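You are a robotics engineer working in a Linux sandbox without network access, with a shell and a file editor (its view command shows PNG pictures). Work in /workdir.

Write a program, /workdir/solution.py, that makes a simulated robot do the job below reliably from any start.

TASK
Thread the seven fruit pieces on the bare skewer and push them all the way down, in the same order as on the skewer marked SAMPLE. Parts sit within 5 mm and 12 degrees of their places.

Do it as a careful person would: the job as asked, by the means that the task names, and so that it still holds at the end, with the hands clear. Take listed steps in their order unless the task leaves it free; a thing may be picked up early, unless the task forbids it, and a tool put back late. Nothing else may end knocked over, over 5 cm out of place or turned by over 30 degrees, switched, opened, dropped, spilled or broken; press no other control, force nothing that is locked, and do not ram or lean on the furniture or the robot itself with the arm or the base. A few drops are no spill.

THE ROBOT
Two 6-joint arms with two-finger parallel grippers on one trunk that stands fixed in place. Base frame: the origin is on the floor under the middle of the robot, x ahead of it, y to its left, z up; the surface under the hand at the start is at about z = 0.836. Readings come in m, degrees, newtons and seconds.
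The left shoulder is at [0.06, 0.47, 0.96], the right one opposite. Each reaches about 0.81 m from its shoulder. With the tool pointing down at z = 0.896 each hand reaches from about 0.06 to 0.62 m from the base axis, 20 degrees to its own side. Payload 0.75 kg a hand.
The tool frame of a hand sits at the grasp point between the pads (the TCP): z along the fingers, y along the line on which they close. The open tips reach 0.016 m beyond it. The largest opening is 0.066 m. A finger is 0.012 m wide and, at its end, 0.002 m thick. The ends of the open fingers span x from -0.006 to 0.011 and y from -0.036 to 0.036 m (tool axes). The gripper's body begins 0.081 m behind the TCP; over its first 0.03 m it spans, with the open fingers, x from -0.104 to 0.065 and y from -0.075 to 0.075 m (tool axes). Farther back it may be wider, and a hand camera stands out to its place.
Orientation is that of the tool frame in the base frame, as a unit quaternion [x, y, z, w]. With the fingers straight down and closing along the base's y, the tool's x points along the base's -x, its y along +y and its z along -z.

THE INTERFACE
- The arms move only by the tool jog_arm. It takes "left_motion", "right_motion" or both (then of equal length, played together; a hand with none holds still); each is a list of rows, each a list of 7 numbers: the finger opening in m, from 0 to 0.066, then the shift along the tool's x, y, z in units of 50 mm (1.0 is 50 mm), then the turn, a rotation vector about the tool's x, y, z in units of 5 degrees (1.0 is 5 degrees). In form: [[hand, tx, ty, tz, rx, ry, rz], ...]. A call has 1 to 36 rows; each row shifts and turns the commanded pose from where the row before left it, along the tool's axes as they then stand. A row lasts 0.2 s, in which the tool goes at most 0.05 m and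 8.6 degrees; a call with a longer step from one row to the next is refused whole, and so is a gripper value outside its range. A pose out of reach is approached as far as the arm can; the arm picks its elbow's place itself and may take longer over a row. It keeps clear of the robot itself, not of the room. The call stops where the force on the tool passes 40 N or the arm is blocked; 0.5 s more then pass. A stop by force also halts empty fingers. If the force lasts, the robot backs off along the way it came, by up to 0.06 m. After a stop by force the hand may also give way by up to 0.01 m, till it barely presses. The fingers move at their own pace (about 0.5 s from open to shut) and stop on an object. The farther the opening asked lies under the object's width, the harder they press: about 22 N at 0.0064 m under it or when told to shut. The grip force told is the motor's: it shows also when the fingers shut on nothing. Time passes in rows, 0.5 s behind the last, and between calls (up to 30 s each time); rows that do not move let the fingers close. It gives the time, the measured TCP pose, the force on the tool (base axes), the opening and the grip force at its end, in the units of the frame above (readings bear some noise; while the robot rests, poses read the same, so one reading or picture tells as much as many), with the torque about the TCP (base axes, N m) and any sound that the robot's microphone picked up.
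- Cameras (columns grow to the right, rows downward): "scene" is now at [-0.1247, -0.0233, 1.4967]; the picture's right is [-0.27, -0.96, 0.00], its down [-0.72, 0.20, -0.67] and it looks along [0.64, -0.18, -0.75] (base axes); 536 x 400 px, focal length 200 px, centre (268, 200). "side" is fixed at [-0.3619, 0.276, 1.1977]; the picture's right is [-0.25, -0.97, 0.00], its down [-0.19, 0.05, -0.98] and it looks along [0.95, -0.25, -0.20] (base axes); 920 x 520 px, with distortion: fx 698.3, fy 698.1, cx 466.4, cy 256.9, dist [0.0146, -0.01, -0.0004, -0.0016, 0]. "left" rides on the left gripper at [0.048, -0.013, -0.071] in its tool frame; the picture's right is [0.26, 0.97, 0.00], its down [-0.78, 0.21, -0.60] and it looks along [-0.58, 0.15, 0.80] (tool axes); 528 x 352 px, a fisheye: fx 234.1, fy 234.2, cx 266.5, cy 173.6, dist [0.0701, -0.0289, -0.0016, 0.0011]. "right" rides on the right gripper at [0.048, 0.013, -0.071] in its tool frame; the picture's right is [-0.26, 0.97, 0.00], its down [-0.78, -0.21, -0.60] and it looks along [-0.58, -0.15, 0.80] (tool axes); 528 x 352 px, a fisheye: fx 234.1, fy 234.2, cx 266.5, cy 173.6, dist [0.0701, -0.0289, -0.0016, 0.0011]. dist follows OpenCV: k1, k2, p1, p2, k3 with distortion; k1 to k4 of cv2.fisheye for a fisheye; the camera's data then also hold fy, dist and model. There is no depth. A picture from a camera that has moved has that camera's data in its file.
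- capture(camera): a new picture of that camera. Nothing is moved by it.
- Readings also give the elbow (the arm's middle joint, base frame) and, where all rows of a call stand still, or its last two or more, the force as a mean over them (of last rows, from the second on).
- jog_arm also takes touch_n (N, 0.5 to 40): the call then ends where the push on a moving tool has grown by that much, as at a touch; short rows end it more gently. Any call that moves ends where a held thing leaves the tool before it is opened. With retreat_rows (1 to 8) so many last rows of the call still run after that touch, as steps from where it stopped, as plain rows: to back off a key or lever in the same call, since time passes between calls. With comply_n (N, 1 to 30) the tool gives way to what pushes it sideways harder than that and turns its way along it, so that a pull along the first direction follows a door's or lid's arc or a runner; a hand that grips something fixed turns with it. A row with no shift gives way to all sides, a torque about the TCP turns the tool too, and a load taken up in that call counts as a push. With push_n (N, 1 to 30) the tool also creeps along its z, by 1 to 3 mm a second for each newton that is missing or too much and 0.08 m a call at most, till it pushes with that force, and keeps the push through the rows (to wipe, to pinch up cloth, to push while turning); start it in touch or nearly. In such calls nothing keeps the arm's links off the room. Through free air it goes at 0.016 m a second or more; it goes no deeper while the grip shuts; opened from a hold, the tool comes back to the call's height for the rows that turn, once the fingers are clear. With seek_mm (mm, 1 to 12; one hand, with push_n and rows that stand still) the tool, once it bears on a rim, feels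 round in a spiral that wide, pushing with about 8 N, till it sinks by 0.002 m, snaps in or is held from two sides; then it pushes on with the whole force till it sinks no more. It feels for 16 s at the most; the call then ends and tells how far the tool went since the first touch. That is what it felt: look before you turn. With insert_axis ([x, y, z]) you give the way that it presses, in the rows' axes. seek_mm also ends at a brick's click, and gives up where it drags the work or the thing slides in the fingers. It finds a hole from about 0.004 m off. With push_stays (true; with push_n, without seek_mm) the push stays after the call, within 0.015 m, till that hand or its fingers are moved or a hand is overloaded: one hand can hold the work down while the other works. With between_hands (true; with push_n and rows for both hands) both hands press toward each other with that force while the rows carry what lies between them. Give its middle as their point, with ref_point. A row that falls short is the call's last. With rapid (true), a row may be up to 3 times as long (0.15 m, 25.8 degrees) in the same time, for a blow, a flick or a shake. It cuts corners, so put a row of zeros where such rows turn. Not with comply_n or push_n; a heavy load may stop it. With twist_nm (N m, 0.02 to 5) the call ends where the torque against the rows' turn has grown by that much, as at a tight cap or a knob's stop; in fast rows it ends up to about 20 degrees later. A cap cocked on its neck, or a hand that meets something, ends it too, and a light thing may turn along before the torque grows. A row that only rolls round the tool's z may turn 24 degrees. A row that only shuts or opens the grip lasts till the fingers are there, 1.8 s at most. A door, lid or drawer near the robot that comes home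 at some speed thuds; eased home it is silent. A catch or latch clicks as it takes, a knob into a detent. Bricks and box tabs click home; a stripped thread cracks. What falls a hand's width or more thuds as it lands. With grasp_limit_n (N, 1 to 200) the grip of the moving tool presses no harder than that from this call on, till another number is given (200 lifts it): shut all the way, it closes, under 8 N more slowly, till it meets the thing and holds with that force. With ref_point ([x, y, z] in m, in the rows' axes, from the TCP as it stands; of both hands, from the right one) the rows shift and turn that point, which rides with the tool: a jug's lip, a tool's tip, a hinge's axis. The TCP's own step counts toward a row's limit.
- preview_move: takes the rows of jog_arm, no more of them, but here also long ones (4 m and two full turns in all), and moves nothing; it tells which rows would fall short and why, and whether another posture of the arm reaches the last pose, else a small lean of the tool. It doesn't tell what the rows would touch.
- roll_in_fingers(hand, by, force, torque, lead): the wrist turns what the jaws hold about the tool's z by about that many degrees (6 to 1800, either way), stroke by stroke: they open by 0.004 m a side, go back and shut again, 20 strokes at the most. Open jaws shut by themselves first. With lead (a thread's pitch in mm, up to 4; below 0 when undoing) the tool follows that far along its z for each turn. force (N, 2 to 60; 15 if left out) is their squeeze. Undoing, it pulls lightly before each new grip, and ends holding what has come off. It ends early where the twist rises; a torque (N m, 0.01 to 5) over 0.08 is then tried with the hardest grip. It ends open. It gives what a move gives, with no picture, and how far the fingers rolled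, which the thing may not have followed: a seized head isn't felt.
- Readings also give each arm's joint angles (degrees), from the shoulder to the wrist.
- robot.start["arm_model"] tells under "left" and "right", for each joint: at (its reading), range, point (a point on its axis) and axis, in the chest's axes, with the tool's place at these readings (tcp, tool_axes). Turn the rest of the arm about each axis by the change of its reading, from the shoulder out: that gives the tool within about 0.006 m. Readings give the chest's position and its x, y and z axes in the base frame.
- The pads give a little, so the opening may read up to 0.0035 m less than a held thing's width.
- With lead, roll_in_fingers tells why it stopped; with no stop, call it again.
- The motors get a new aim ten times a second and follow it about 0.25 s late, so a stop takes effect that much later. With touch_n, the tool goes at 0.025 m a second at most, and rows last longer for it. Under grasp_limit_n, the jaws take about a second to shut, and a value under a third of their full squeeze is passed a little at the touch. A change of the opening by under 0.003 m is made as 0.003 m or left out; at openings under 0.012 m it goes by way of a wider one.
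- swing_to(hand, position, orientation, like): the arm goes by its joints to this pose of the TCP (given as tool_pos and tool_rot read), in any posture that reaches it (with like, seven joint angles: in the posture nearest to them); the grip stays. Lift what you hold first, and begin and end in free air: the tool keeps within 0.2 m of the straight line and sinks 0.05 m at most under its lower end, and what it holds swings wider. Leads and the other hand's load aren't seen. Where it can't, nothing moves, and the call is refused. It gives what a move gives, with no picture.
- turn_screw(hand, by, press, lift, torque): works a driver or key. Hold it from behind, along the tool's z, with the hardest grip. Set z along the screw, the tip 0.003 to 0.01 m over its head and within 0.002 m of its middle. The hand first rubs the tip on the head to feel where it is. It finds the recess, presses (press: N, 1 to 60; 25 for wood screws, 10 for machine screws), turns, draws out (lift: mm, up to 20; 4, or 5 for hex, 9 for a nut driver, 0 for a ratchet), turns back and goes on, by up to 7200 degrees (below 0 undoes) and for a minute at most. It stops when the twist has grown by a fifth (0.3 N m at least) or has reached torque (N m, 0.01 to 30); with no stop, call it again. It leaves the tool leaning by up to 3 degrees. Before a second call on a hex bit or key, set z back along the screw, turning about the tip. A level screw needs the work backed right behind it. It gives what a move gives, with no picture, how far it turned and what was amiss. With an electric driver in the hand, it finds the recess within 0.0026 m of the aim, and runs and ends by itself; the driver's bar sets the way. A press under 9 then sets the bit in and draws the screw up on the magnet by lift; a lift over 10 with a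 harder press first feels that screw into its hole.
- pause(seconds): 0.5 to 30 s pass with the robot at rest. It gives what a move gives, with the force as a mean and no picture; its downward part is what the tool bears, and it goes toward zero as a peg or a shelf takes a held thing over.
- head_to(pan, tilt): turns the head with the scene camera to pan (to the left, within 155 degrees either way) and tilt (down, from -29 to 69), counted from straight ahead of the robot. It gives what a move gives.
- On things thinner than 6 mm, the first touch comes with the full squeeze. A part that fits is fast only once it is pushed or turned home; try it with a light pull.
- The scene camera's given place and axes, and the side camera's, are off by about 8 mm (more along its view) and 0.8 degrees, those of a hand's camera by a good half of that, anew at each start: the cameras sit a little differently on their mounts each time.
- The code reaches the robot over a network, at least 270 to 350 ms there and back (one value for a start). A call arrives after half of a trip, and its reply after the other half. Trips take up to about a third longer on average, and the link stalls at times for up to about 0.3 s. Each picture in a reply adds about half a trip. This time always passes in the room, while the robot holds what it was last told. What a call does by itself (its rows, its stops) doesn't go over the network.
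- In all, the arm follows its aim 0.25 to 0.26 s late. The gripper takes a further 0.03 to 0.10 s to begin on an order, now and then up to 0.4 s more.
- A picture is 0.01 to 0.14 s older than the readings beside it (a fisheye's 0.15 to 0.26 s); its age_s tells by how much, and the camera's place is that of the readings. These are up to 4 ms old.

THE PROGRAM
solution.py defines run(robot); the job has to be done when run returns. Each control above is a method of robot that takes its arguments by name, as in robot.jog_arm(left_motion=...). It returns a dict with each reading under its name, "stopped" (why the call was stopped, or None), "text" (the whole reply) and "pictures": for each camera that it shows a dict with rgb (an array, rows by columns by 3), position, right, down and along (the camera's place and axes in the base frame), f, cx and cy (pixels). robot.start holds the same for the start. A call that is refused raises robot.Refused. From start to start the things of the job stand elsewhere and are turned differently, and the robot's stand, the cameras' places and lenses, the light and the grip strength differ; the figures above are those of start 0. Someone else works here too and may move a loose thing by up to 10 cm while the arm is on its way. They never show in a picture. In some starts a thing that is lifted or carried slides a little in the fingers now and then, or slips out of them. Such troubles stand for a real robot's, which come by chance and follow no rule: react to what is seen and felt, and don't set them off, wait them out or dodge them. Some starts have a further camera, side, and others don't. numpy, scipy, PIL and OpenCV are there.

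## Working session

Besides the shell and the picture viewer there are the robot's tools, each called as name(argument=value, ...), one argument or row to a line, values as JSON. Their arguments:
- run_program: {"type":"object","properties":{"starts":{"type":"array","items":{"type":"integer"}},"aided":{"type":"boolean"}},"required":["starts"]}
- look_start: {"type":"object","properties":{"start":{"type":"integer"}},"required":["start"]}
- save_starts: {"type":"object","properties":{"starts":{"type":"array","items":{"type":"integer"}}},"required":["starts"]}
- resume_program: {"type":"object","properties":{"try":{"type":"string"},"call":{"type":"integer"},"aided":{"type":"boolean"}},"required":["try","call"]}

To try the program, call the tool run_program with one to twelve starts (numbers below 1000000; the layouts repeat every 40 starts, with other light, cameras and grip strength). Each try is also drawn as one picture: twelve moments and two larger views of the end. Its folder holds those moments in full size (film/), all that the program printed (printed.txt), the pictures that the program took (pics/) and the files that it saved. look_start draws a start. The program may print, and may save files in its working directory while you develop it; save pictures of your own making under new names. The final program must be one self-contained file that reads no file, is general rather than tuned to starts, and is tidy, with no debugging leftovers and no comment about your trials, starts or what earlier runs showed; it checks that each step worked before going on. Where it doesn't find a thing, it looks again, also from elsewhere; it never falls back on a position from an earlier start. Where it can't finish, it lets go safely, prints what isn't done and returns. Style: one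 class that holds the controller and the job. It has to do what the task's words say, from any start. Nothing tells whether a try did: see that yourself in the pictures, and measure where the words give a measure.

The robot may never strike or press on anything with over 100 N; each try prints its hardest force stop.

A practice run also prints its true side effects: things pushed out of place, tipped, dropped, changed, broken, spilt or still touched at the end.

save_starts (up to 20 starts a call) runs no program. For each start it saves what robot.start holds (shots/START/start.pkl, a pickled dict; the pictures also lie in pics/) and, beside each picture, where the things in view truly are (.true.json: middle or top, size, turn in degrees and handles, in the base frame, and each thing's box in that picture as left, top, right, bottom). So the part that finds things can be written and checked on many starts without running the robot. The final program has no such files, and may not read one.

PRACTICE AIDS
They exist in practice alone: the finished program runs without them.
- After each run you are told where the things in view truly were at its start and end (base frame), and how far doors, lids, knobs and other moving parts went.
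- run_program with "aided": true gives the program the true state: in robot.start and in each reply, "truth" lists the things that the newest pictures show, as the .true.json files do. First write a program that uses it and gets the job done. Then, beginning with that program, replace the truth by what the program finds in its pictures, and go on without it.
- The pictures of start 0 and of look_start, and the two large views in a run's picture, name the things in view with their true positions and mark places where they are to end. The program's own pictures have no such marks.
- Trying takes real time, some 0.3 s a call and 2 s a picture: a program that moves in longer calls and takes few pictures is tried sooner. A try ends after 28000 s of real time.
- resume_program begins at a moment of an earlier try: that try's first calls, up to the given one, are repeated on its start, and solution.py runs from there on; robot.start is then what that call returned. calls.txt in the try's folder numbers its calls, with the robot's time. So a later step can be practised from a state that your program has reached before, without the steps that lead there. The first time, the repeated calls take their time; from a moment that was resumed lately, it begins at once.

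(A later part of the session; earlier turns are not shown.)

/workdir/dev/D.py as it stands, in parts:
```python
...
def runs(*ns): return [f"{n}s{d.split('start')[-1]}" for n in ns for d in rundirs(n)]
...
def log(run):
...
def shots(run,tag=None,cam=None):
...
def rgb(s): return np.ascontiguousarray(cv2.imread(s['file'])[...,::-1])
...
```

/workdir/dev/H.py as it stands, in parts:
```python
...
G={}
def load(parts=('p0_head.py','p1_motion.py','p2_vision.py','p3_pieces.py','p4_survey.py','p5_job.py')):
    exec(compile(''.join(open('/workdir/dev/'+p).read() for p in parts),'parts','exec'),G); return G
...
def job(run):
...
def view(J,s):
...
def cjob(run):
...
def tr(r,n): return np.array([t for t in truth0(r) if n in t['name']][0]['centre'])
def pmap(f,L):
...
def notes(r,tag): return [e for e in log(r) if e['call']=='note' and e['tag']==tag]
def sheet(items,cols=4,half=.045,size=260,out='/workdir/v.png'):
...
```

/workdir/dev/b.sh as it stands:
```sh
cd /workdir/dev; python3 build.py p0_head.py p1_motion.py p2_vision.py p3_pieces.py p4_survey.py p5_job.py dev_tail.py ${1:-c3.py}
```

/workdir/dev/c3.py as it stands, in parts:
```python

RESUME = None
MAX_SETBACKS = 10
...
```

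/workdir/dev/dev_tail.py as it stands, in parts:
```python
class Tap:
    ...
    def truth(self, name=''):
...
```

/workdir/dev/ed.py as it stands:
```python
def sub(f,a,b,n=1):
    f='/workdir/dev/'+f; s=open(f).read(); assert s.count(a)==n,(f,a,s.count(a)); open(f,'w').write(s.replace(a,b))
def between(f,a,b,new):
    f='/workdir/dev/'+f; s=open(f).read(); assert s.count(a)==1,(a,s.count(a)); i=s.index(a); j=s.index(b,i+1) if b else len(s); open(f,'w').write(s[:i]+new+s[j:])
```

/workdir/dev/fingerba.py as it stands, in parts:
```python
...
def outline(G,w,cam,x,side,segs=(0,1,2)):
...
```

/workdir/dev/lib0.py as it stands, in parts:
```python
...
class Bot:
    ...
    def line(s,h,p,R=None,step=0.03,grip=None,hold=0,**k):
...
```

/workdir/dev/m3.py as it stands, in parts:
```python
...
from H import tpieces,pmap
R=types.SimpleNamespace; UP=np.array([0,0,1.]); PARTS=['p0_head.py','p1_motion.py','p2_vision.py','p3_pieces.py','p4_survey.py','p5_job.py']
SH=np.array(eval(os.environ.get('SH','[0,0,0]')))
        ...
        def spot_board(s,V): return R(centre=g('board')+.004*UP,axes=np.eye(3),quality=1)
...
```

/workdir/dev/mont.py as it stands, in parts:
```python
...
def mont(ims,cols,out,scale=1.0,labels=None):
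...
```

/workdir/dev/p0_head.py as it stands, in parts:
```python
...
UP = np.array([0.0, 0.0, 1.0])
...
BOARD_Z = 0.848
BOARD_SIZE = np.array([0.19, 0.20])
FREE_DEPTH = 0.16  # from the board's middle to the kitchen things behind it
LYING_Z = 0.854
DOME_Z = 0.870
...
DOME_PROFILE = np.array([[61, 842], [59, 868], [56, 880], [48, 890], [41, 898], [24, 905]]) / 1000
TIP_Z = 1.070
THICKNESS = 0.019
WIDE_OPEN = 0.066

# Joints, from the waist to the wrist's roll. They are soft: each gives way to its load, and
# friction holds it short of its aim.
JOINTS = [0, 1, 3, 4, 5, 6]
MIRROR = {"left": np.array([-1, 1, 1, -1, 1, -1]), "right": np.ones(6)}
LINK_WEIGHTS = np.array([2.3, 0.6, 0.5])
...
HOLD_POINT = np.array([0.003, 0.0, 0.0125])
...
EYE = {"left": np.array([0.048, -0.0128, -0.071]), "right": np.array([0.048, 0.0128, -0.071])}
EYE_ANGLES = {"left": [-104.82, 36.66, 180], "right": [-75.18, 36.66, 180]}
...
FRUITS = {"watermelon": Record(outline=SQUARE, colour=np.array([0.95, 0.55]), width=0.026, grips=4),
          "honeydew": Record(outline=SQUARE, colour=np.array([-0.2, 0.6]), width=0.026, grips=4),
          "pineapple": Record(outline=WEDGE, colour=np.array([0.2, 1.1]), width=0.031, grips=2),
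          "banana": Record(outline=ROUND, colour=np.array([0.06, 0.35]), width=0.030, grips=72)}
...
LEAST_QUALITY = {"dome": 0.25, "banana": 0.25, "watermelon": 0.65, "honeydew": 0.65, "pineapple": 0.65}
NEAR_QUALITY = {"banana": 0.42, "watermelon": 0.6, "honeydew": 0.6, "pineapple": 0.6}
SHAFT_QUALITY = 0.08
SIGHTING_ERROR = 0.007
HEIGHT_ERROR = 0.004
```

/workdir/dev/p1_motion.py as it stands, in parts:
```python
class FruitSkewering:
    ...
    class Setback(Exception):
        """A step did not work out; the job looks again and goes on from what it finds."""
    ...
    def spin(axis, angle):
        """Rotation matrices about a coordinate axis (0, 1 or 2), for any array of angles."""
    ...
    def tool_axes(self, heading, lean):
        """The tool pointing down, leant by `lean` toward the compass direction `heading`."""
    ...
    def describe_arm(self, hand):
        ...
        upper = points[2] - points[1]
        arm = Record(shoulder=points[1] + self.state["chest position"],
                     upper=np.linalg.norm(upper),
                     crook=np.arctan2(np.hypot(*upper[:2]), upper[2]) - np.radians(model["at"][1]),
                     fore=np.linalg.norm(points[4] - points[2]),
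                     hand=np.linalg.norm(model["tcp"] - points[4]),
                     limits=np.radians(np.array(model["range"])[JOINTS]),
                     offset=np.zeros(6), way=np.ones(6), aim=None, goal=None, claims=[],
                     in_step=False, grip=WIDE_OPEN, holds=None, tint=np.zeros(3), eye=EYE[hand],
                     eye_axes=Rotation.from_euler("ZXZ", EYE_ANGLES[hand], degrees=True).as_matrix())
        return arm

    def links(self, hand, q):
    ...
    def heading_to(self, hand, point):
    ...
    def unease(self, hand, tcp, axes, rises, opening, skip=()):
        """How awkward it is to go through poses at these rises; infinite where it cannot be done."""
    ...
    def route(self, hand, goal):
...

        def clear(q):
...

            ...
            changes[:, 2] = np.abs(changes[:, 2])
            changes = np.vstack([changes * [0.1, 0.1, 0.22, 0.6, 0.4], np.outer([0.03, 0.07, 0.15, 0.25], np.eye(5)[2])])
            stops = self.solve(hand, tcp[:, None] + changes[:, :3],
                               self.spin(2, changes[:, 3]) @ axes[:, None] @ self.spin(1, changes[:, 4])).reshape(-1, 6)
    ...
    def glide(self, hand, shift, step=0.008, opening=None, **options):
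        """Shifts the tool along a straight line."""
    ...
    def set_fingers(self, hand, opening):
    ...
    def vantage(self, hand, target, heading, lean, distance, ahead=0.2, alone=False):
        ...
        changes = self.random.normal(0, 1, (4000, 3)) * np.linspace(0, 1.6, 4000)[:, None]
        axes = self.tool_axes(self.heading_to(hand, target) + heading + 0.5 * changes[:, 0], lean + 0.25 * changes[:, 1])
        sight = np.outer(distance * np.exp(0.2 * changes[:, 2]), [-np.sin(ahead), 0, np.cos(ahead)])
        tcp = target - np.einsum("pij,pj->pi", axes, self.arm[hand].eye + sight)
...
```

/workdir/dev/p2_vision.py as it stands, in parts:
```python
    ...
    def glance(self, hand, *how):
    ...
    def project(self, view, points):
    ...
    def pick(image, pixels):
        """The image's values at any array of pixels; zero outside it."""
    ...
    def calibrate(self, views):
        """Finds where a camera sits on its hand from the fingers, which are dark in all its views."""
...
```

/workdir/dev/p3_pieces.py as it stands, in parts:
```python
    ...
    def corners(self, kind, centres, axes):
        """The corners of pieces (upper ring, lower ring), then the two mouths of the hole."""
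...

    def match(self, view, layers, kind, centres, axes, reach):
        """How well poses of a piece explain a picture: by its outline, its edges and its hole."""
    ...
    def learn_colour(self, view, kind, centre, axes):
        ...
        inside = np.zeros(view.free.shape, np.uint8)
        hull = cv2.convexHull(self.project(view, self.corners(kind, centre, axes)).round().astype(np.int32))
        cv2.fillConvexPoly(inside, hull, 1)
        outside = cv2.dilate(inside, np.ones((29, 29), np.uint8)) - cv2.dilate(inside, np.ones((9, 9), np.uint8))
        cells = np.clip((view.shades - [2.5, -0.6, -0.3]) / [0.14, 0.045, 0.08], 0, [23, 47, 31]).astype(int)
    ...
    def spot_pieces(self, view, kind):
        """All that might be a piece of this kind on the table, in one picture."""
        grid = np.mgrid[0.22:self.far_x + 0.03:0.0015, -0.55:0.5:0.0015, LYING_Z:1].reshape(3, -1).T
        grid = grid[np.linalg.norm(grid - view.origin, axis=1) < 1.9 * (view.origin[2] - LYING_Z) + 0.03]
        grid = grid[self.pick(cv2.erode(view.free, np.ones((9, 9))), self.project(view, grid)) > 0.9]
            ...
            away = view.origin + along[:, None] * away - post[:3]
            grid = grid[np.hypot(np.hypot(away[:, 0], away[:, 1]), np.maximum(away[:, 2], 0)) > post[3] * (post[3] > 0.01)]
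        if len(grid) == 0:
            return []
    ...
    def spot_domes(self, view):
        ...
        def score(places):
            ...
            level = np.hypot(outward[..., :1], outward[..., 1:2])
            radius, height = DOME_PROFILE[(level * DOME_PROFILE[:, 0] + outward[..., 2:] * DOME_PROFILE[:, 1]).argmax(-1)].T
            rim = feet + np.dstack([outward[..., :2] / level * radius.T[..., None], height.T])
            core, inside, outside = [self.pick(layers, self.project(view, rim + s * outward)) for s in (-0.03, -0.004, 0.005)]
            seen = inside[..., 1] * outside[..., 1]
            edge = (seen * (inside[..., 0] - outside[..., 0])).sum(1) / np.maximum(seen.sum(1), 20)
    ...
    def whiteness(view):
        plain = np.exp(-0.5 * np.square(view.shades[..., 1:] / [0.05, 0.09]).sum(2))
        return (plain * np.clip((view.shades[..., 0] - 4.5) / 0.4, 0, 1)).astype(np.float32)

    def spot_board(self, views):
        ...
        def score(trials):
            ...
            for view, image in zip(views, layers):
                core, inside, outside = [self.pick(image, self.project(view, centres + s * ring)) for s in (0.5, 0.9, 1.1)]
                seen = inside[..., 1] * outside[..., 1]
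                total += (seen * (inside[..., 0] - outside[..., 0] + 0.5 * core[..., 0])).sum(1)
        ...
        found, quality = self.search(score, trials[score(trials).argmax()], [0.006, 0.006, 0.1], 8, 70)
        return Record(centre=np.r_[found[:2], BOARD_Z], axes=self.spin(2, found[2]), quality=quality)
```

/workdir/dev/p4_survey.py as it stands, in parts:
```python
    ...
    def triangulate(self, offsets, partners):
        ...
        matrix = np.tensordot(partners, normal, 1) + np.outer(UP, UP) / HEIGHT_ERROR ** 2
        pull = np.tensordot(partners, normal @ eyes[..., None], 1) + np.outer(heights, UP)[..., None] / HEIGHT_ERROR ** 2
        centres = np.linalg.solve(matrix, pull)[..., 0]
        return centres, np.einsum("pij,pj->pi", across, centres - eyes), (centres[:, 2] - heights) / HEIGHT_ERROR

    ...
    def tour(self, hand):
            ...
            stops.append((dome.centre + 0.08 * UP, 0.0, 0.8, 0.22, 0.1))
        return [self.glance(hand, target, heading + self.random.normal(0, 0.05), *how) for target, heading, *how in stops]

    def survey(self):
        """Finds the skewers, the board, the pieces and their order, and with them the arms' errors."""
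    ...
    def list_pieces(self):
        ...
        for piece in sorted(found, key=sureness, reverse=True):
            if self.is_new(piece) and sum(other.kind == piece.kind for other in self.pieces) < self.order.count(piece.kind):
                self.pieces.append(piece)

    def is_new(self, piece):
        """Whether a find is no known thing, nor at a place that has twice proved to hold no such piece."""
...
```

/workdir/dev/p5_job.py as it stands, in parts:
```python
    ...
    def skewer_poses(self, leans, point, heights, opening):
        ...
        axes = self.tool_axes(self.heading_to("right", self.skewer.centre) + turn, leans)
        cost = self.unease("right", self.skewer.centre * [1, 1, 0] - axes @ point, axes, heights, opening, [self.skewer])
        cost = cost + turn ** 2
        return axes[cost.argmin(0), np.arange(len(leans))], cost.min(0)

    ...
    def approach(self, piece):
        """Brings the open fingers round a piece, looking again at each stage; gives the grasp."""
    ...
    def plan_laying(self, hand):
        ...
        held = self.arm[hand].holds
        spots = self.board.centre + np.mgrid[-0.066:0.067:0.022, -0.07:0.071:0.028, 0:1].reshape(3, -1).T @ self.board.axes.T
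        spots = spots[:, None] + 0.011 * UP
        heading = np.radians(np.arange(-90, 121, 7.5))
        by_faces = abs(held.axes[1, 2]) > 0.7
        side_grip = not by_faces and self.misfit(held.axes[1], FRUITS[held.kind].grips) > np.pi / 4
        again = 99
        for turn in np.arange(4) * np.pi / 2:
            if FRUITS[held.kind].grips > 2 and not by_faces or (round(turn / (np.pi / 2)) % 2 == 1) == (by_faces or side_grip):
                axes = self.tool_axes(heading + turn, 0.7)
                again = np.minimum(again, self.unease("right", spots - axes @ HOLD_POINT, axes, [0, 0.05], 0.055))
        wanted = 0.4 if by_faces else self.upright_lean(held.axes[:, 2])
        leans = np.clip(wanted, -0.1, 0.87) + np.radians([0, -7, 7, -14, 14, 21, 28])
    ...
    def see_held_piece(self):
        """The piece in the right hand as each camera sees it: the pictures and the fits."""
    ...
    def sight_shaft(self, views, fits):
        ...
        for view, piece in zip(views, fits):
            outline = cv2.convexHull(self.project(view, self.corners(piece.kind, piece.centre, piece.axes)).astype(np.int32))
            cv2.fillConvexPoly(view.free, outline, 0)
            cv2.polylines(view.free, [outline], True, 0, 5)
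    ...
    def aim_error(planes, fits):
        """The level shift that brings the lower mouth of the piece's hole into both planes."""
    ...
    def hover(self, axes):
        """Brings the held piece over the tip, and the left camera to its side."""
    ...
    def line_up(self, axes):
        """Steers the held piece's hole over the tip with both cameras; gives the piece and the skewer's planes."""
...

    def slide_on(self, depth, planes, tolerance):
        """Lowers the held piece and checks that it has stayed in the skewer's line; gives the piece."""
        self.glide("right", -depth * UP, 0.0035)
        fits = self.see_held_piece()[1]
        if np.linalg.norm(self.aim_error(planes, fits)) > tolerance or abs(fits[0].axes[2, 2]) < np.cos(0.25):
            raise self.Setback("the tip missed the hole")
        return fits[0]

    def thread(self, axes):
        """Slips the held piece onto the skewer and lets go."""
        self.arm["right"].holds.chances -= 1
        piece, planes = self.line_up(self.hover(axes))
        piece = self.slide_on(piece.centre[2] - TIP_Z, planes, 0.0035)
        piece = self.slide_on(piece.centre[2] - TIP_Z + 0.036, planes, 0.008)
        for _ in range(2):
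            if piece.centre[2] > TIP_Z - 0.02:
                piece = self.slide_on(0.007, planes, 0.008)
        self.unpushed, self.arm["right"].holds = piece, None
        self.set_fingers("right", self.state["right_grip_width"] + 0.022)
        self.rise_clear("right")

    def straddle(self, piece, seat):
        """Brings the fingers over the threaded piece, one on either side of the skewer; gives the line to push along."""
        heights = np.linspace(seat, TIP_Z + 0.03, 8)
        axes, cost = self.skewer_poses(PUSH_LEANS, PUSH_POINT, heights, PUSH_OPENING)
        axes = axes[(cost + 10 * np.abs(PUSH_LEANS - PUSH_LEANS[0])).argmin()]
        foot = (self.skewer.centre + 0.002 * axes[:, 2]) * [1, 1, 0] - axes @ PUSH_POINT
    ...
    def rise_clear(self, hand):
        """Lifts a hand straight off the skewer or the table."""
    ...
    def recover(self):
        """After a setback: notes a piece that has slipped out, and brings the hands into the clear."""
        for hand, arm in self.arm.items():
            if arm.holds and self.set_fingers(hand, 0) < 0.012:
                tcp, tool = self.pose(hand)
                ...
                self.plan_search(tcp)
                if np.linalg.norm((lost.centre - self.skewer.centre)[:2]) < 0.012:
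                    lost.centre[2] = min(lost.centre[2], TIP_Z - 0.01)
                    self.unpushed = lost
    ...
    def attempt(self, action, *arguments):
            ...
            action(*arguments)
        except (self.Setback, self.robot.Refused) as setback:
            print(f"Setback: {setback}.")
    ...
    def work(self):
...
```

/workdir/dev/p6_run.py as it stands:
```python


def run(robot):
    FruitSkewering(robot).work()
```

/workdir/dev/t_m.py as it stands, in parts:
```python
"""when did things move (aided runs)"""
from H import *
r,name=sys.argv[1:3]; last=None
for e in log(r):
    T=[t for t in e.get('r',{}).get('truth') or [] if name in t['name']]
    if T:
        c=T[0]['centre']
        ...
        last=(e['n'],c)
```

```bash
cd /workdir/dev; python3 L.py 25s8 | cut -c1-420; python3 t_m.py 25s8 bare | head; cat > t_p.py <<'E'
from H import *
r='25s8'
print([(e['n'],e['r']['left_grasp_force'],e['r']['right_grasp_force']) for e in log(r) if 'set_fingers' in e.get('stack',[]) and max(e['r']['left_grasp_force'],e['r']['right_grasp_force'])>1])
print([(e['n'],e['r']['left_grasp_force'],e['r']['right_grasp_force']) for e in log('23s8') if 'set_fingers' in e.get('stack',[]) and max(e['r']['left_grasp_force'],e['r']['right_grasp_force'])>1])
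for rr in runs(22)+runs(23): print(rr,max(max(e['r']['left_grasp_force'],e['r']['right_grasp_force']) for e in log(rr) if 'left_grasp_force' in e.get('r',{})),end='; ')
E
python3 t_p.py; cat /workdir/runs/025_start8/calls.txt | sed -n '52,54p' | cut -c1-200
```

```text
--43 n0  |45r q1.26 t0 Gr36/10 |47r q1.30 t3 Gr36/10. |49r q1.17 t2[1.2 0.2 0.3] w29 |52r q0.96 t2[-0.5 -2.2 0.3]
--52 n0 .. |59r q0.86 t1[-0.5 -1.2 0.6] |60l q0.81 t1 z1091 s0.36 s0.33 A[3.9 3.4]. |62r q0.86 t2[-0.5 -1.3 0.6] |63l q0.76 t1 z1092 s0.34 s0.32 A[-1.1 0.0] |65r q0.84 t2[-0.2 -1.1 -0.2] |66l q0.75 t1 z1074 A[0.4 -1.4] |68r q0.81 t2[-0.0 -1.3 -0.3] |69l q0.78 t1 z1042 A[-1.2 -1.3] w51
--71 n0 . |77r q1.05 t2 w40
--89 n1  |92r q1.35 t5 Gr32/104 |94r q1.46 t3 Gr32/106.. |97r q1.40 t1[0.9 -1.3 3.0] w23 |100r q0.97 t1[-0.8 0.7 2.2]
--100 n1 .. |107r q0.96 t2[-1.0 0.6 2.6] |108l q1.02 t1 z1091 s0.37 s0.32 A[-2.0 -0.1]. |110r q0.96 t3[-1.3 0.4 3.4] |111l q0.98 t2 z1091 s0.37 s0.27 A[-1.4 0.8]. |113r q0.97 t3[-1.4 0.4 3.4] |114l q0.99 t2 z1092 s0.36 s0.32 A[-0.2 0.2] |116r q0.95 t3[-1.1 0.5 3.0] |117l q0.87 t2 z1073 A[1.0 -1.2] |119r q0.96 t3[-1.4 0.5 3.4] |120l q0.98 t2 z1041 A[0.2 -1.2] w45
--122 n1 . |128r q1.38 t1 w40
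--139 n2  |142r q0.81 t16 Gr48/58 |144r q0.60 t20 Gr48/52.. |147r q0.44 t17[5.1 -0.4 4.8]. |149r q0.49 t17[-0.6 -0.1 5.3]. |151r q0.49 t15[4.8 -0.0 4.1] w19 |154r q0.38 t4[5.6 -1.5 4.7] !!the banana is not seen in the fingers. w19
--155 n2 . |161r q0.29 t1[8.0 5.0 7.3] !!the banana is not seen in the fingers. w19
--163 n2 .. w41
--171 n2  |173r q0.56 t13 Gr44/58 |175r q0.83 t9 Gr40/56. |177r q0.83 t5[1.8 -1.5 -0.7]. |179r q0.95 t6[3.2 0.6 1.9] w20 |182r q0.61 t4[2.8 -2.1 1.2]
--182 n2 .. |189r q0.52 t2[2.4 -0.0 2.2] |190l q0.39 t1 z1092 s0.34 s0.30 A[1.3 -1.7]. |192r q0.53 t1[2.1 0.0 3.0] |193l q0.37 t1 z1093 s0.35 s0.31 A[-0.5 0.1] |195r q0.52 t1[2.1 -0.3 2.5] |196l q0.35 t1 z1076 A[-2.0 -1.1] |198r q0.38 t0[1.1 -1.3 3.7] !!the banana is not seen in the fingers. w19. w40
None -> 0 [0.474, -0.182, 0.955] -91.0 []
199 -> 200 [0.463, -0.189, 0.955] -98.0 ['glide', 'rise_clear', 'recover', 'attempt']
[(50, 0.1, 32.8), (98, 0.1, 30.7), (152, 0.0, 33.1), (155, 0.1, 32.7), (162, 0.0, 33.0), (180, 0.2, 32.7), (199, 0.1, 32.5)]
[(50, 0.1, 8.0), (101, 0.0, 7.0), (153, 0.1, 4.9), (169, 0.1, 5.9), (224, 0.0, 7.9), (269, 0.1, 8.3), (322, 0.1, 7.5), (372, 0.0, 8.2)]
22s1 9.2; 22s11 9.6; 22s13 10.2; 22s18 9.5; 22s2 10.7; 22s20 9.5; 22s29 9.7; 22s3 9.3; 22s35 9.2; 22s38 9.6; 22s5 8.7; 22s9 10.4; 23s10 9.4; 23s11 10.1; 23s12 9.7; 23s13 10.2; 23s14 9.7; 23s15 9.6; 23s16 9.6; 23s17 9.6; 23s21 9.8; 23s4 9.7; 23s6 9.3; 23s8 9.7; 52 143.5 s capture
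53 150.2 s jog_arm
54 155.4 s jog_arm
```

```bash
cd /workdir/dev; python3 - <<'E'
from ed import *
between('p5_job.py','    def slide_on(','    def straddle(','''    def slide_on(self, depth, planes, tolerance):
        """Lowers the held piece and checks that it has stayed in the skewer's line."""
        self.glide("right", -depth * UP, 0.0035)
        fits = self.see_held_piece()[1]
        self.unpushed = fits[0] if np.linalg.norm(self.aim_error(planes, fits)) < tolerance else None
        if self.unpushed is None:
            raise self.Setback("the tip missed the hole")
        return self.unpushed

    def thread(self, axes):
        """Slips the held piece onto the skewer and lets go."""
        self.arm["right"].holds.chances -= 1
        piece, planes = self.line_up(self.hover(axes))
        piece = self.slide_on(piece.centre[2] - TIP_Z, planes, 0.0035)
        if abs(piece.axes[2, 2]) < np.cos(0.25):
            self.unpushed = None
            raise self.Setback(f"the tip turned the {piece.kind} in the fingers")
        piece = self.slide_on(piece.centre[2] - TIP_Z + 0.036, planes, 0.008)
        for _ in range(2):
            if piece.centre[2] > TIP_Z - 0.02:
                piece = self.slide_on(0.007, planes, 0.008)
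        self.arm["right"].holds = None
        self.set_fingers("right", self.state["right_grip_width"] + 0.022)
        self.rise_clear("right")

''')
sub('p5_job.py','if arm.holds and self.set_fingers(hand, 0) < 0.012:','if arm.holds and (self.unpushed or self.set_fingers(hand, 0) < 0.012):')
sub('p5_job.py','''"""After a setback: notes a piece that has slipped out, and brings the hands into the clear."""''','''"""After a setback: lets go of a threaded piece, notes a lost one, and brings the hands into the clear."""''')
sub('p5_job.py','''                if np.linalg.norm((lost.centre - self.skewer.centre)[:2]) < 0.012:
''','''                if not self.unpushed and np.linalg.norm((lost.centre - self.skewer.centre)[:2]) < 0.012:
''')
E
cat > t_w.py <<'E'
from H import *
for r in runs(19)+runs(22)+runs(23):
    out=[];cur=None
    for e in log(r):
        if e['call']!='jog_arm': continue
        H=[h for h in('left','right') if e['arm'][h]['holds'] and e['arm'][h]['holds'].kind=='banana']
        if H:
            if cur is None: cur=[]; out.append(cur)
            cur.append((e['r'][H[0]+'_grasp_force'],e['r'][H[0]+'_grip_width']*1e3))
        else: cur=None
    deep=[np.linalg.norm(e['shift'])*1e3 for k,e in enumerate(log(r)) if e.get('tag')=='aim' and log(r)[k-1].get('by')=='slide_on']
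    print(r,' | '.join(f"F{c[0][0]:.1f}>{max(x[0] for x in c):.1f} w{c[0][1]:.1f}>{min(x[1] for x in c):.1f}" for c in out), 'aim',np.round(np.sort(deep)[-3:],1))
E
python3 t_w.py
```

```text
19s0 F6.5>7.1 w28.0>28.0 aim []
19s20  aim []
22s1 F8.4>8.6 w27.8>27.8 | F8.7>9.2 w27.8>27.4 aim []
22s11  aim []
22s13 F8.9>9.6 w27.7>27.7 aim []
22s18 F7.3>8.2 w27.6>27.6 | F8.0>8.5 w27.6>27.6 aim []
22s2 F8.9>9.1 w27.4>27.1 aim []
22s20 F8.4>9.1 w27.7>27.7 | F8.6>8.6 w28.2>28.0 aim []
22s29 F8.3>8.5 w27.9>27.9 aim []
22s3 F8.6>9.0 w28.1>28.1 | F8.7>9.3 w27.8>27.8 aim []
22s35 F8.7>8.8 w27.7>27.7 aim []
22s38 F8.7>9.3 w28.4>27.1 aim []
22s5 F7.8>8.6 w27.8>27.8 aim []
22s9 F8.9>8.9 w27.7>27.7 | F7.8>8.2 w28.3>28.3 aim []
23s10 F8.7>9.2 w27.5>27.5 aim [1.7 2.1 2.1]
23s11 F9.4>9.4 w27.7>27.7 | F9.3>9.4 w27.7>27.7 aim [1.4 2.2 2.4]
23s12 F7.4>9.4 w27.4>27.0 aim [2.  3.3 3.3]
23s13 F9.9>10.2 w27.7>27.7 aim [1.8 2.1 2.3]
23s14 F8.3>8.9 w27.8>27.8 | F8.9>9.1 w28.1>27.8 aim [2.2 2.2 3. ]
23s15 F8.4>9.3 w27.8>27.8 | F7.8>9.3 w27.8>27.5 aim [3.1 3.3 4.3]
23s16 F8.2>8.7 w27.8>27.8 aim [1.9 2.3 2.7]
23s17 F8.3>8.3 w28.2>28.2 | F8.2>9.6 w28.2>27.9 aim [1.6 2.1 2.4]
23s21 F8.3>9.0 w27.7>27.7 aim [1.6 2.5 2.5]
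23s4 F7.9>8.8 w27.9>27.9 | F8.4>9.5 w28.2>28.2 aim [1.8 2.2 4.3]
23s6 F8.4>8.6 w27.8>27.8 aim [1.6 1.9 1.9]
23s8 F8.6>9.0 w27.9>27.9 | F8.8>9.5 w28.3>28.1 aim [1.5 1.8 1.9]
```

```bash
cd /workdir/dev; sed -e "s/^RESUME = None/RESUME = ('023_start8', 161)/" c3.py | python3 -c "
import sys
s=sys.stdin.read()
s=s.replace('        J.work()','''        global SQUEEZE
        p=[p for p in J.pieces if p.kind=='banana'][0]; g=J.approach(p)
        for SQUEEZE in (6,8,10,10,12,14,16,6):
            J.set_fingers(g.hand,0); a=J.state[g.hand+'_grip_width']; J.set_fingers(g.hand,0)
            print(SQUEEZE,a,J.state[g.hand+'_grip_width'],J.state[g.hand+'_grasp_force'],[t['size'] for t in tap.truth('banana')]); J.set_fingers(g.hand,.045)
        J.glide(g.hand,.05*UP)''')
print(s)" > c6.py; sh b.sh c6.py
```

```text
(no output)
```

resume_program(
  try="023_start8",
  call=161,
  aided=true,
)

```text
start 8: the program ran to its end; ended at 425 s after 32 calls; force stops 0; side effects: none; picture: runs/026_start8/film.png
truly, at the start (base frame, m): pineapple half with the bare skewer middle [0.474, -0.182, 0.955], turned -91.0 degrees; pineapple wedge middle [0.487, 0.004, 0.858], turned 125.0 degrees; watermelon cube middle [0.41, 0.048, 0.858], turned 16.0 degrees; banana slice middle [0.486, 0.14, 0.853], turned -119.0 degrees; pineapple wedge middle [0.406, -0.004, 0.858], turned 97.0 degrees; honeydew cube middle [0.351, -0.049, 0.858], turned -132.0 degrees; watermelon cube middle [0.329, 0.091, 0.856], turned -58.0 degrees; pineapple wedge middle [0.52, 0.07, 0.858], turned 88.0 degrees; small white fruit board middle [0.43, 0.025, 0.844], turned -90.0 degrees; sample fruit skewer middle [0.421, -0.373, 0.955], turned -92.0 degrees; measuring jug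 middle [0.645, -0.165, 0.913], turned -110.0 degrees; ice lolly mould middle [0.617, 0.105, 0.888], turned -90.0 degrees; ice lolly mould middle [0.617, 0.165, 0.888], turned -90.0 degrees; lolly stick middle [0.624, -0.052, 0.844], turned -89.0 degrees; lolly stick middle [0.627, -0.037, 0.844], turned -91.0 degrees; lolly stick middle [0.624, -0.022, 0.844], turned -89.0 degrees
truly, at the end (base frame, m): pineapple half with the bare skewer middle [0.474, -0.182, 0.955], turned -91.0 degrees; pineapple wedge middle [0.487, 0.004, 0.858], turned 125.0 degrees; watermelon cube middle [0.474, -0.182, 0.934], turned 33.0 degrees; banana slice middle [0.423, 0.061, 0.858], turned -117.0 degrees; pineapple wedge middle [0.473, -0.181, 0.915], turned 132.0 degrees; honeydew cube middle [0.351, -0.049, 0.858], turned -132.0 degrees; watermelon cube middle [0.329, 0.091, 0.856], turned -58.0 degrees; pineapple wedge middle [0.52, 0.07, 0.858], turned 88.0 degrees; small white fruit board middle [0.43, 0.025, 0.844], turned -90.0 degrees; ice lolly mould middle [0.617, 0.105, 0.888], turned -90.0 degrees; lolly stick middle [0.625, 0.022, 0.844], turned -90.0 degrees; ice lolly mould middle [0.617, 0.165, 0.888], turned -90.0 degrees; lolly stick middle [0.627, 0.007, 0.844], turned -89.0 degrees; lolly stick middle [0.623, -0.008, 0.844], turned -91.0 degrees; small dish middle [0.625, -0.015, 0.845], turned -90.0 degrees; lolly stick middle [0.624, -0.022, 0.844], turned -89.0 degrees
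truly, parts that move: kitchen scale tare button slides from 0 (shut) to 2 (open) mm: -0 at the start, -0 to -0 on the way, -0 at the end; dial turns from 0 (shut) to 355 (open) degrees: 0 at the start, 0 to 0 on the way, 0 at the end
6 0.029 0.0286 6.2 [[0.03, 0.03, 0.019]]
8 0.0286 0.0286 5.0 [[0.03, 0.03, 0.019]]
10 0.0281 0.0281 8.6 [[0.03, 0.03, 0.019]]
10 0.0281 0.0281 8.6 [[0.03, 0.03, 0.019]]
12 0.0281 0.0281 9.7 [[0.03, 0.03, 0.019]]
14 0.0277 0.0277 12.1 [[0.03, 0.03, 0.019]]
16 0.0275 0.0275 14.4 [[0.03, 0.03, 0.019]]
6 0.029 0.029 4.4 [[0.03, 0.03, 0.019]]
```

```bash
cd /workdir/dev; python3 L.py 23s12 40 62 | cut -c1-330; python3 L.py 23s12 378 402 | cut -c1-330; python3 L.py 23s15 360 395 | cut -c1-330;  python3 L.py 23s17 155 190 | cut -c1-330; python3 t_m.py 23s14 board | head -5; python3 t_m.py 22s18 board | head -5; cat > t_p.py <<'E'
from H import *
def last(r,n): return [(r,e['shot']) for e in notes(r,'fit') if e['shot']<=n][-2:]
sheet(last('23s12',49)+last('23s12',389)+last('23s15',375)+last('23s17',170),4,.05)
E
python3 t_p.py
```

```text
--43 n0  |45r q1.22 t7 Gr36/26 |47r q1.17 t3 Gr36/24. |49r q0.64 t18[-7.4 -7.1 10.8] !!the fingers did not get round the pineapple.
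--50 n0  |52r q1.26 t9 Gr44/58 |54r q1.25 t2 Gr44/60. |56r q1.09 t1[1.4 -1.0 -3.3]. |58r q1.09 t1[0.4 0.0 -0.1] w32 |61r q0.77 t1[-2.3 0.2 1.2]
--61 n0 
 |379r q1.23 t4 Gr40/58 |381r q1.26 t3 Gr40/60.. |384r q1.19 t2[-2.7 -1.7 -1.6]. |386r q1.21 t1[-3.5 -1.3 -1.0]. |388r q1.21 t1[4.9 -4.0 1.7]. !!the fingers did not get round the pineapple.
--390 n6  |392r q1.27 t3 Gr40/60 |394r q1.24 t1 Gr40/60.. |397r q1.19 t0[0.5 -1.1 -1.8] w30 |400r q0.89 t1[-1.5 0.4 -2.1]
--400 n6 
 w40
--363 n5  |366r q1.27 t45 Gl44/22 |369l q1.18 t47 Gl44/24.. |372l q0.53 t49[0.3 3.2 1.0] w19 |375l q0.46 t48[0.8 -1.1 -2.1] !!the watermelon is not seen in the fingers. w18
--376 n5 .. w40
--382 n5  |385r q1.14 t89 Gl4/-32 |388l q1.14 t70 Gl4/-28.. |391l q0.98 t69[-2.1 -0.1 -0.9] w26 |394l q0.73 t69[-3.8 1.9 0.6]
--394 n5 
 w40
--159 n2  |162r q0.73 t17 Gr48/58 |164r q0.49 t20 Gr44/62.. |167r q0.53 t19[0.5 2.6 0.6] w29 |170r q0.41 t1[-1.2 -1.2 3.8] !!the banana is not seen in the fingers. w28
--171 n2 .. w50
--177 n2  |179r q0.86 t2 Gr40/50 |181r q0.95 t1 Gr40/50. |183r q0.98 t2[-1.8 -1.1 -1.3] w29 |186r q0.72 t1[-2.1 -1.3 -1.7]
--186 n2 
None -> 0 [0.43, 0.075, 0.844] -90.0 []
78 -> 79 [0.432, 0.083, 0.844] -92.0 ['set_fingers', 'lay_down', 'step', 'step']
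None -> 0 [0.53, 0.175, 0.844] -90.0 []
101 -> 102 [0.532, 0.179, 0.844] -91.0 ['set_fingers', 'lay_down', 'step', 'step']
```

View /workdir/v.png

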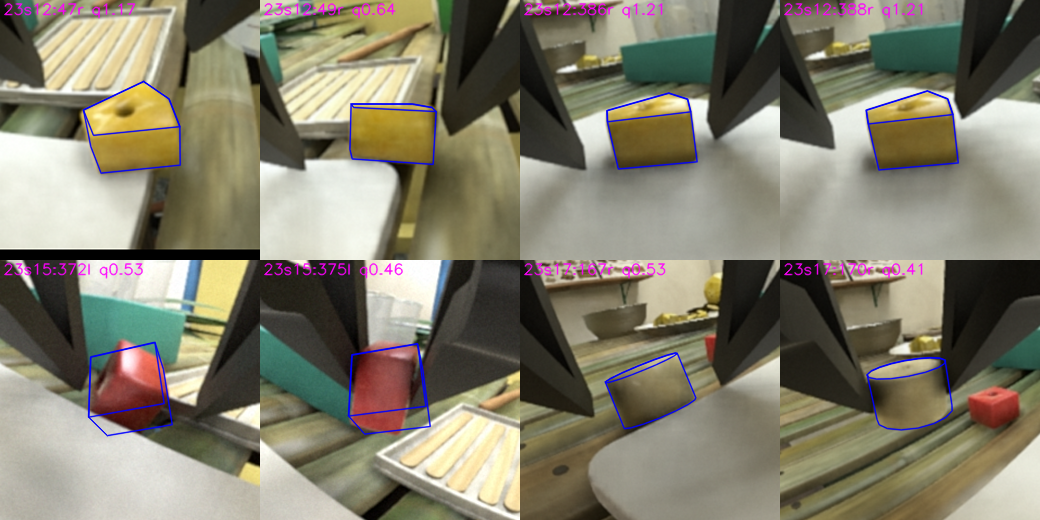

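```bash
cd /workdir/dev; python3 - <<'E'
from H import *
print([round(float([s for s in notes(r,'step') if s['job']['order']][0]['job']['board'].quality),2) for r in runs(22)+runs(23)])
import collections
ch=collections.Counter()
for r in runs(22)+runs(23):
    T={}
    for e in log(r):
        for t in e.get('r',{}).get('truth') or []:
            if 'board' in t['name'] and 'small white' in t['name']: T.setdefault('b',np.array(t['centre']))
    for e in log(r):
        for t in e.get('r',{}).get('truth') or []:
            if 'chunk' in t['name']: ch[tuple(np.round(np.array(t['centre'])-T['b'],2)[:2].tolist())]+=1
print(ch.most_common(8))
def first(r):
    J=cjob(r); S=[s for s in shots(r) if s['cam']=='right'][:4]; b=J.spot_board([view(J,s) for s in S]); return round(float(b.quality),2),int(np.linalg.norm((b.centre-tr(r,'small white'))[:2])*1e3)
print([first(r) for r in runs(22)+runs(23)])
E
awk 'length>120 {print FILENAME":"FNR": "length}' p?_*.py | tr '\n' ' '; python3 -m pyflakes --version 2>&1 | head -1
```

```text
[0.59, 0.45, 1.0, 0.98, 1.14, 0.56, 0.87, 0.56, 0.88, 0.91, 1.09, 0.72, 0.93, 0.5, 0.64, 1.01, 0.78, 1.15, 1.22, 1.04, 0.93, 0.9, 0.58, 0.77]
[((0.18, 0.36), 113), ((0.19, 0.42), 11), ((0.19, 0.39), 6), ((0.21, 0.35), 4), ((0.24, 0.35), 4)]
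[(0.2, 16), (0.87, 23), (0.85, 22), (0.68, 29), (0.91, 5), (0.5, 14), (0.79, 6), (0.36, 84), (0.53, 0), (0.82, 30), (0.97, 14), (0.81, 33), (0.68, 21), (0.97, 23), (0.58, 15), (0.87, 22), (0.83, 30), (0.98, 7), (0.88, 14), (0.85, 32), (0.95, 13), (0.56, 21), (0.28, 79), (0.51, 6)]
p1_motion.py:176: 121 p1_motion.py:317: 121 p3_pieces.py:196: 123 p3_pieces.py:228: 124 p3_pieces.py:230: 126 p3_pieces.py:286: 123 p4_survey.py:30: 121 p4_survey.py:113: 122 p4_survey.py:174: 124 p5_job.py:19: 121 p5_job.py:154: 125 p5_job.py:161: 127 p5_job.py:232: 125 p5_job.py:308: 121 
python3.13: No module named pyflakes
```

```bash
cd /workdir/dev; cat > t_p.py <<'E'
from H import *
ims=[];lab=[]
for r in ('22s1','22s3','23s6'):
    J=job(r); S=[s for s in shots(r) if s['cam']=='right'][:4]; V=J.calibrate([view(J,s) for s in S]); b=J.spot_board(V); print(r,b.centre,b.quality,tr(r,'small white'),J.arm['right'].tint)
    for v in V[1:]:
        im=v.rgb.astype('u1').copy(); C=b.centre+(np.array([[1,1],[1,-1],[-1,-1],[-1,1]])*G['BOARD_SIZE']/2)@b.axes[:,:2].T
        cv2.polylines(im,[J.project(v,C).round().astype(np.int32)],True,(255,0,0),1); w=J.whiteness(v); im[...,2]=np.where(w>.5,0,im[...,2])
        ims.append(cv2.resize(im,None,fx=.65,fy=.65,interpolation=cv2.INTER_AREA)); lab.append(r)
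mont(ims,3,'/workdir/v.png',1,lab)
E
python3 t_p.py
```

```text
22s1 [0.439 0.112 0.848] 0.1975045 [0.43  0.125 0.844] [0.    0.065 0.115]
22s3 [0.36  0.028 0.848] 0.36196688 [0.43  0.075 0.844] [0.    0.025 0.115]
23s6 [ 0.36  -0.013  0.848] 0.2764424 [0.43  0.025 0.844] [ 0.    -0.085 -0.035]
```

View /workdir/v.png

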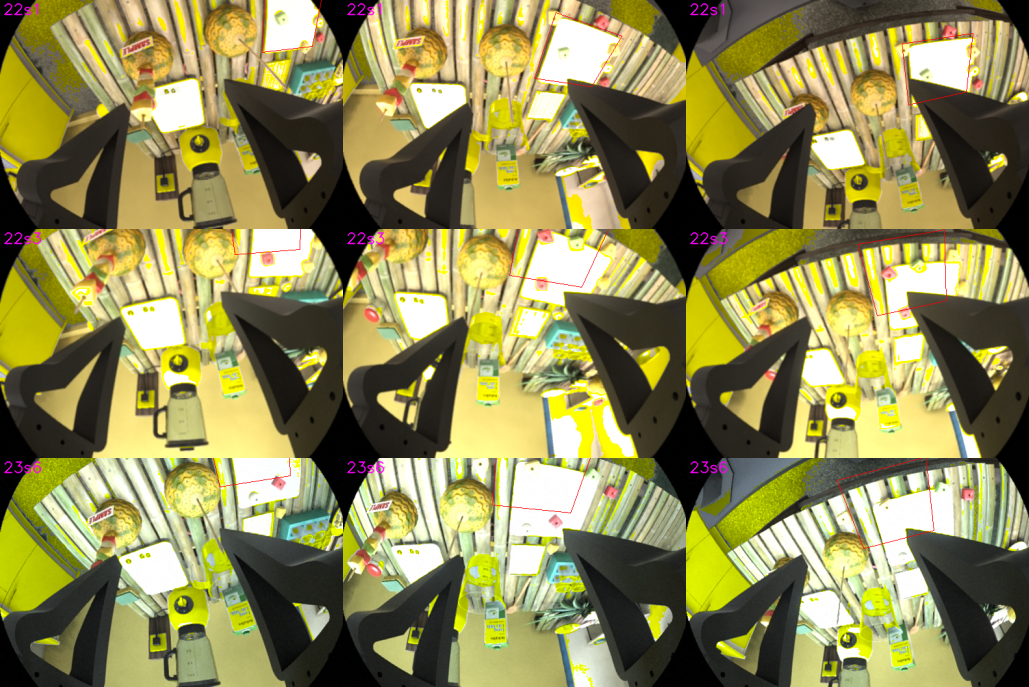

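```bash
cd /workdir/dev; python3 - <<'E'
from ed import *
sub('p3_pieces.py','''        plain = np.exp(-0.5 * np.square(view.shades[..., 1:] / [0.05, 0.09]).sum(2))
        return (plain * np.clip((view.shades[..., 0] - 4.5) / 0.4, 0, 1)).astype(np.float32)
''','''        """How white each pixel is, from 0 to 1; overexposure takes the camera's tint away."""
        plain = np.exp(-0.5 * np.square(view.shades[..., 1:] / [0.05, 0.09]).sum(2))
        plain *= np.clip((view.shades[..., 0] - 4.5) / 0.4, 0, 1)
        return np.maximum(plain, np.clip((view.rgb.min(2) - 225) / 22, 0, 1)).astype(np.float32)
''')
E
cat > t_p.py <<'E'
from H import *
def first(r):
    J=job(r); S=[s for s in shots(r) if s['cam']=='right'][:4]; b=J.spot_board(J.calibrate([view(J,s) for s in S]))
    st=[s for s in notes(r,'step') if s['job']['order']][0]; old=st['job']['board']; vars(J).update(st['job'])
    c=J.spot_board([view(J,s) for s in shots(r) if s['n']<=st['n']][-18:]); t=tr(r,'small white')
    return f"{r}:{b.quality:.2f}/{np.linalg.norm((b.centre-t)[:2])*1e3:.0f} {c.quality:.2f}/{np.linalg.norm((c.centre-t)[:2])*1e3:.0f}({np.linalg.norm((old.centre-t)[:2])*1e3:.0f})"
print(' | '.join(pmap(first,runs(21)+runs(22)+runs(23))))
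E
python3 t_p.py
```

```text
21s18:0.78/28 1.08/4(4) | 21s19:0.99/7 1.15/1(2) | 21s20:0.91/14 1.07/6(4) | 21s25:0.90/15 1.12/5(6) | 21s32:0.71/21 1.12/3(3) | 21s38:0.90/31 1.00/10(11) | 21s5:0.98/14 1.15/9(9) | 21s7:0.76/21 1.07/0(0) | 22s1:0.88/18 1.04/5(6) | 22s11:0.94/21 0.93/4(4) | 22s13:0.96/22 1.11/6(6) | 22s18:0.79/28 1.07/6(6) | 22s2:0.93/6 1.14/1(2) | 22s20:0.90/14 1.07/7(5) | 22s29:0.78/7 1.04/4(2) | 22s3:0.86/10 1.04/3(1) | 22s35:0.81/0 1.04/3(2) | 22s38:0.90/31 0.99/9(11) | 22s5:0.98/14 1.14/8(9) | 22s9:0.69/34 1.02/8(7) | 23s10:0.94/22 1.12/6(6) | 23s11:0.94/21 0.92/8(8) | 23s12:0.94/16 1.07/2(3) | 23s13:0.98/22 1.10/6(6) | 23s14:0.90/30 1.06/6(8) | 23s15:1.00/7 1.16/1(1) | 23s16:0.95/14 1.24/3(3) | 23s17:0.85/32 1.03/5(5) | 23s21:0.99/14 1.15/3(3) | 23s4:0.93/19 1.03/5(5) | 23s6:0.84/17 1.08/4(4) | 23s8:1.00/6 1.03/7(5)
```

```bash
cd /workdir/dev; python3 - <<'E'
from ed import *
sub('p0_head.py','NEAR_QUALITY = {"banana": 0.42,','NEAR_QUALITY = {"banana": 0.38,')
sub('p0_head.py','SHAFT_QUALITY = 0.08\n','BOARD_QUALITY = 0.3\nSHAFT_QUALITY = 0.08\n')
sub('p0_head.py','''FREE_DEPTH = 0.16  # from the board's middle to the kitchen things behind it
''','')
sub('p0_head.py','''WIDE_OPEN = 0.066
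''','''WIDE_OPEN = 0.066

# From the board's middle to the other kitchen things, behind it and to its left.
FREE_DEPTH = 0.16
FREE_WIDTH = 0.31
''')
sub('p3_pieces.py','''        grid = np.mgrid[0.22:self.far_x + 0.03:0.0015, -0.55:0.5:0.0015, LYING_Z:1].reshape(3, -1).T
''','''        far_y = self.board.centre[1] + FREE_WIDTH
        grid = np.mgrid[0.22:self.far_x + 0.03:0.0015, -0.55:far_y:0.0015, LYING_Z:1].reshape(3, -1).T
''')
sub('p3_pieces.py','''        return Record(centre=np.r_[found[:2], BOARD_Z], axes=self.spin(2, found[2]), quality=quality)''','''        if quality < BOARD_QUALITY:
            raise self.Setback("the board was not found")
        return Record(centre=np.r_[found[:2], BOARD_Z], axes=self.spin(2, found[2]))''')
sub('p1_motion.py','''        arm = Record(shoulder=points[1] + self.state["chest position"],
                     upper=np.linalg.norm(upper),
                     crook=np.arctan2(np.hypot(*upper[:2]), upper[2]) - np.radians(model["at"][1]),
                     fore=np.linalg.norm(points[4] - points[2]),
                     hand=np.linalg.norm(model["tcp"] - points[4]),
                     limits=np.radians(np.array(model["range"])[JOINTS]),
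                     offset=np.zeros(6), way=np.ones(6), aim=None, goal=None, claims=[],
                     in_step=False, grip=WIDE_OPEN, holds=None, tint=np.zeros(3), eye=EYE[hand],
                     eye_axes=Rotation.from_euler("ZXZ", EYE_ANGLES[hand], degrees=True).as_matrix())
        return arm
''','''        return Record(shoulder=points[1] + self.state["chest position"],
                      upper=np.linalg.norm(upper),
                      crook=np.arctan2(np.hypot(*upper[:2]), upper[2]) - np.radians(model["at"][1]),
                      fore=np.linalg.norm(points[4] - points[2]),
                      hand=np.linalg.norm(model["tcp"] - points[4]),
                      limits=np.radians(np.array(model["range"])[JOINTS]),
                      offset=np.zeros(6), way=np.ones(6), aim=None, goal=None, claims=[],
                      in_step=False, grip=WIDE_OPEN, holds=None, tint=np.zeros(3), eye=EYE[hand],
                      eye_axes=Rotation.from_euler("ZXZ", EYE_ANGLES[hand], degrees=True).as_matrix())
''')
sub('p1_motion.py','''            changes = np.vstack([changes * [0.1, 0.1, 0.22, 0.6, 0.4], np.outer([0.03, 0.07, 0.15, 0.25], np.eye(5)[2])])
''','''            straight_up = np.outer([0.03, 0.07, 0.15, 0.25], np.eye(5)[2])
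            changes = np.vstack([changes * [0.1, 0.1, 0.22, 0.6, 0.4], straight_up])
''')
sub('p1_motion.py','''        axes = self.tool_axes(self.heading_to(hand, target) + heading + 0.5 * changes[:, 0], lean + 0.25 * changes[:, 1])
''','''        heading = heading + self.heading_to(hand, target)
        axes = self.tool_axes(heading + 0.5 * changes[:, 0], lean + 0.25 * changes[:, 1])
''')
sub('p3_pieces.py','''            grid = grid[np.hypot(np.hypot(away[:, 0], away[:, 1]), np.maximum(away[:, 2], 0)) > post[3] * (post[3] > 0.01)]
''','''            away[:, 2] = np.maximum(away[:, 2], 0)
            grid = grid[np.linalg.norm(away, axis=1) > post[3] * (post[3] > 0.01)]
''')
sub('p3_pieces.py','''            radius, height = DOME_PROFILE[(level * DOME_PROFILE[:, 0] + outward[..., 2:] * DOME_PROFILE[:, 1]).argmax(-1)].T
''','''            radius, height = DOME_PROFILE[(np.dstack([level, outward[..., 2:]]) @ DOME_PROFILE.T).argmax(-1)].T
''')
sub('p3_pieces.py','''            core, inside, outside = [self.pick(layers, self.project(view, rim + s * outward)) for s in (-0.03, -0.004, 0.005)]
''','''            core, inside, outside = [self.pick(layers, self.project(view, rim + step * outward))
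                                     for step in (-0.03, -0.004, 0.005)]
''')
sub('p3_pieces.py','''                core, inside, outside = [self.pick(image, self.project(view, centres + s * ring)) for s in (0.5, 0.9, 1.1)]
''','''                core, inside, outside = [self.pick(image, self.project(view, centres + share * ring))
                                         for share in (0.5, 0.9, 1.1)]
''')
sub('p4_survey.py','''        pull = np.tensordot(partners, normal @ eyes[..., None], 1) + np.outer(heights, UP)[..., None] / HEIGHT_ERROR ** 2
''','''        pull = np.tensordot(partners, normal @ eyes[..., None], 1)
        pull += np.outer(heights, UP)[..., None] / HEIGHT_ERROR ** 2
''')
sub('p4_survey.py','''        return [self.glance(hand, target, heading + self.random.normal(0, 0.05), *how) for target, heading, *how in stops]
''','''        return [self.glance(hand, target, heading + self.random.normal(0, 0.05), *how)
                for target, heading, *how in stops]
''')
sub('p4_survey.py','''            if self.is_new(piece) and sum(other.kind == piece.kind for other in self.pieces) < self.order.count(piece.kind):
''','''            listed = sum(other.kind == piece.kind for other in self.pieces)
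            if self.is_new(piece) and listed < self.order.count(piece.kind):
''')
sub('p5_job.py','''        cost = self.unease("right", self.skewer.centre * [1, 1, 0] - axes @ point, axes, heights, opening, [self.skewer])
        cost = cost + turn ** 2
''','''        foot = self.skewer.centre * [1, 1, 0] - axes @ point
        cost = self.unease("right", foot, axes, heights, opening, [self.skewer]) + turn ** 2
''')
sub('p5_job.py','''        spots = self.board.centre + np.mgrid[-0.066:0.067:0.022, -0.07:0.071:0.028, 0:1].reshape(3, -1).T @ self.board.axes.T
        spots = spots[:, None] + 0.011 * UP
''','''        spots = np.mgrid[-0.066:0.067:0.022, -0.07:0.071:0.028, 0.011:1].reshape(3, -1).T
        spots = (self.board.centre + spots @ self.board.axes.T)[:, None]
''')
sub('p5_job.py','''        again = 99
        for turn in np.arange(4) * np.pi / 2:
            if FRUITS[held.kind].grips > 2 and not by_faces or (round(turn / (np.pi / 2)) % 2 == 1) == (by_faces or side_grip):
                axes = self.tool_axes(heading + turn, 0.7)
                again = np.minimum(again, self.unease("right", spots - axes @ HOLD_POINT, axes, [0, 0.05], 0.055))
''','''        quarters = (1, 3) if by_faces or side_grip else (0, 2) if FRUITS[held.kind].grips == 2 else range(4)
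        again = 99
        for quarter in quarters:
            axes = self.tool_axes(heading + quarter * np.pi / 2, 0.7)
            again = np.minimum(again, self.unease("right", spots - axes @ HOLD_POINT, axes, [0, 0.05], 0.055))
''')
sub('p5_job.py','''            outline = cv2.convexHull(self.project(view, self.corners(piece.kind, piece.centre, piece.axes)).astype(np.int32))
''','''            outline = self.outline(view, piece.kind, piece.centre, piece.axes)
''')
sub('p3_pieces.py','''        hull = cv2.convexHull(self.project(view, self.corners(kind, centre, axes)).round().astype(np.int32))
        cv2.fillConvexPoly(inside, hull, 1)
''','''        cv2.fillConvexPoly(inside, self.outline(view, kind, centre, axes), 1)
''')
sub('p3_pieces.py','''    def match(self''','''    def outline(self, view, kind, centre, axes):
        return cv2.convexHull(self.project(view, self.corners(kind, centre, axes)).round().astype(np.int32))

    def match(self''')
sub('p5_job.py','''"""Brings the fingers over the threaded piece, one on either side of the skewer; gives the line to push along."""''','''"""Brings the fingers over the threaded piece, astride the skewer; gives the line to push along."""''')
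sub('p5_job.py','except (self.Setback, self.robot.Refused) as setback:','except (self.Setback, self.robot.Refused, np.linalg.LinAlgError) as setback:')
E
cat p0_head.py p1_motion.py p2_vision.py p3_pieces.py p4_survey.py p5_job.py p6_run.py > final.py; awk 'length>120 {print FNR": "$0}' final.py; python3 - <<'E'
import re,ast
s=open('/workdir/dev/final.py').read(); t=ast.parse(s)
names=[n.name for n in ast.walk(t) if isinstance(n,ast.FunctionDef)]+[x.id for n in t.body if isinstance(n,ast.Assign) for x in n.targets]
print('unused',[n for n in names if len(re.findall(r'\b'+n+r'\b',s))<2]); print(len(s.splitlines()))
print('no doc',[n.name for n in t.body[-2].body if isinstance(n,ast.FunctionDef) and not ast.get_docstring(n)])
E
```

```text
unused ['__init__', 'TABLE_Z']
1543
no doc ['__init__', 'unit', 'describe_arm', 'pose', 'heading_to', 'resample', 'goal_pose', 'correct', 'set_fingers', 'park', 'glance', 'project', 'outline', 'layers', 'lying_doubt', 'place_domes', 'note_pieces', 'forget', 'threading_poses', 'pick_up', 'lay_down', 'check_stack', 'work']
```

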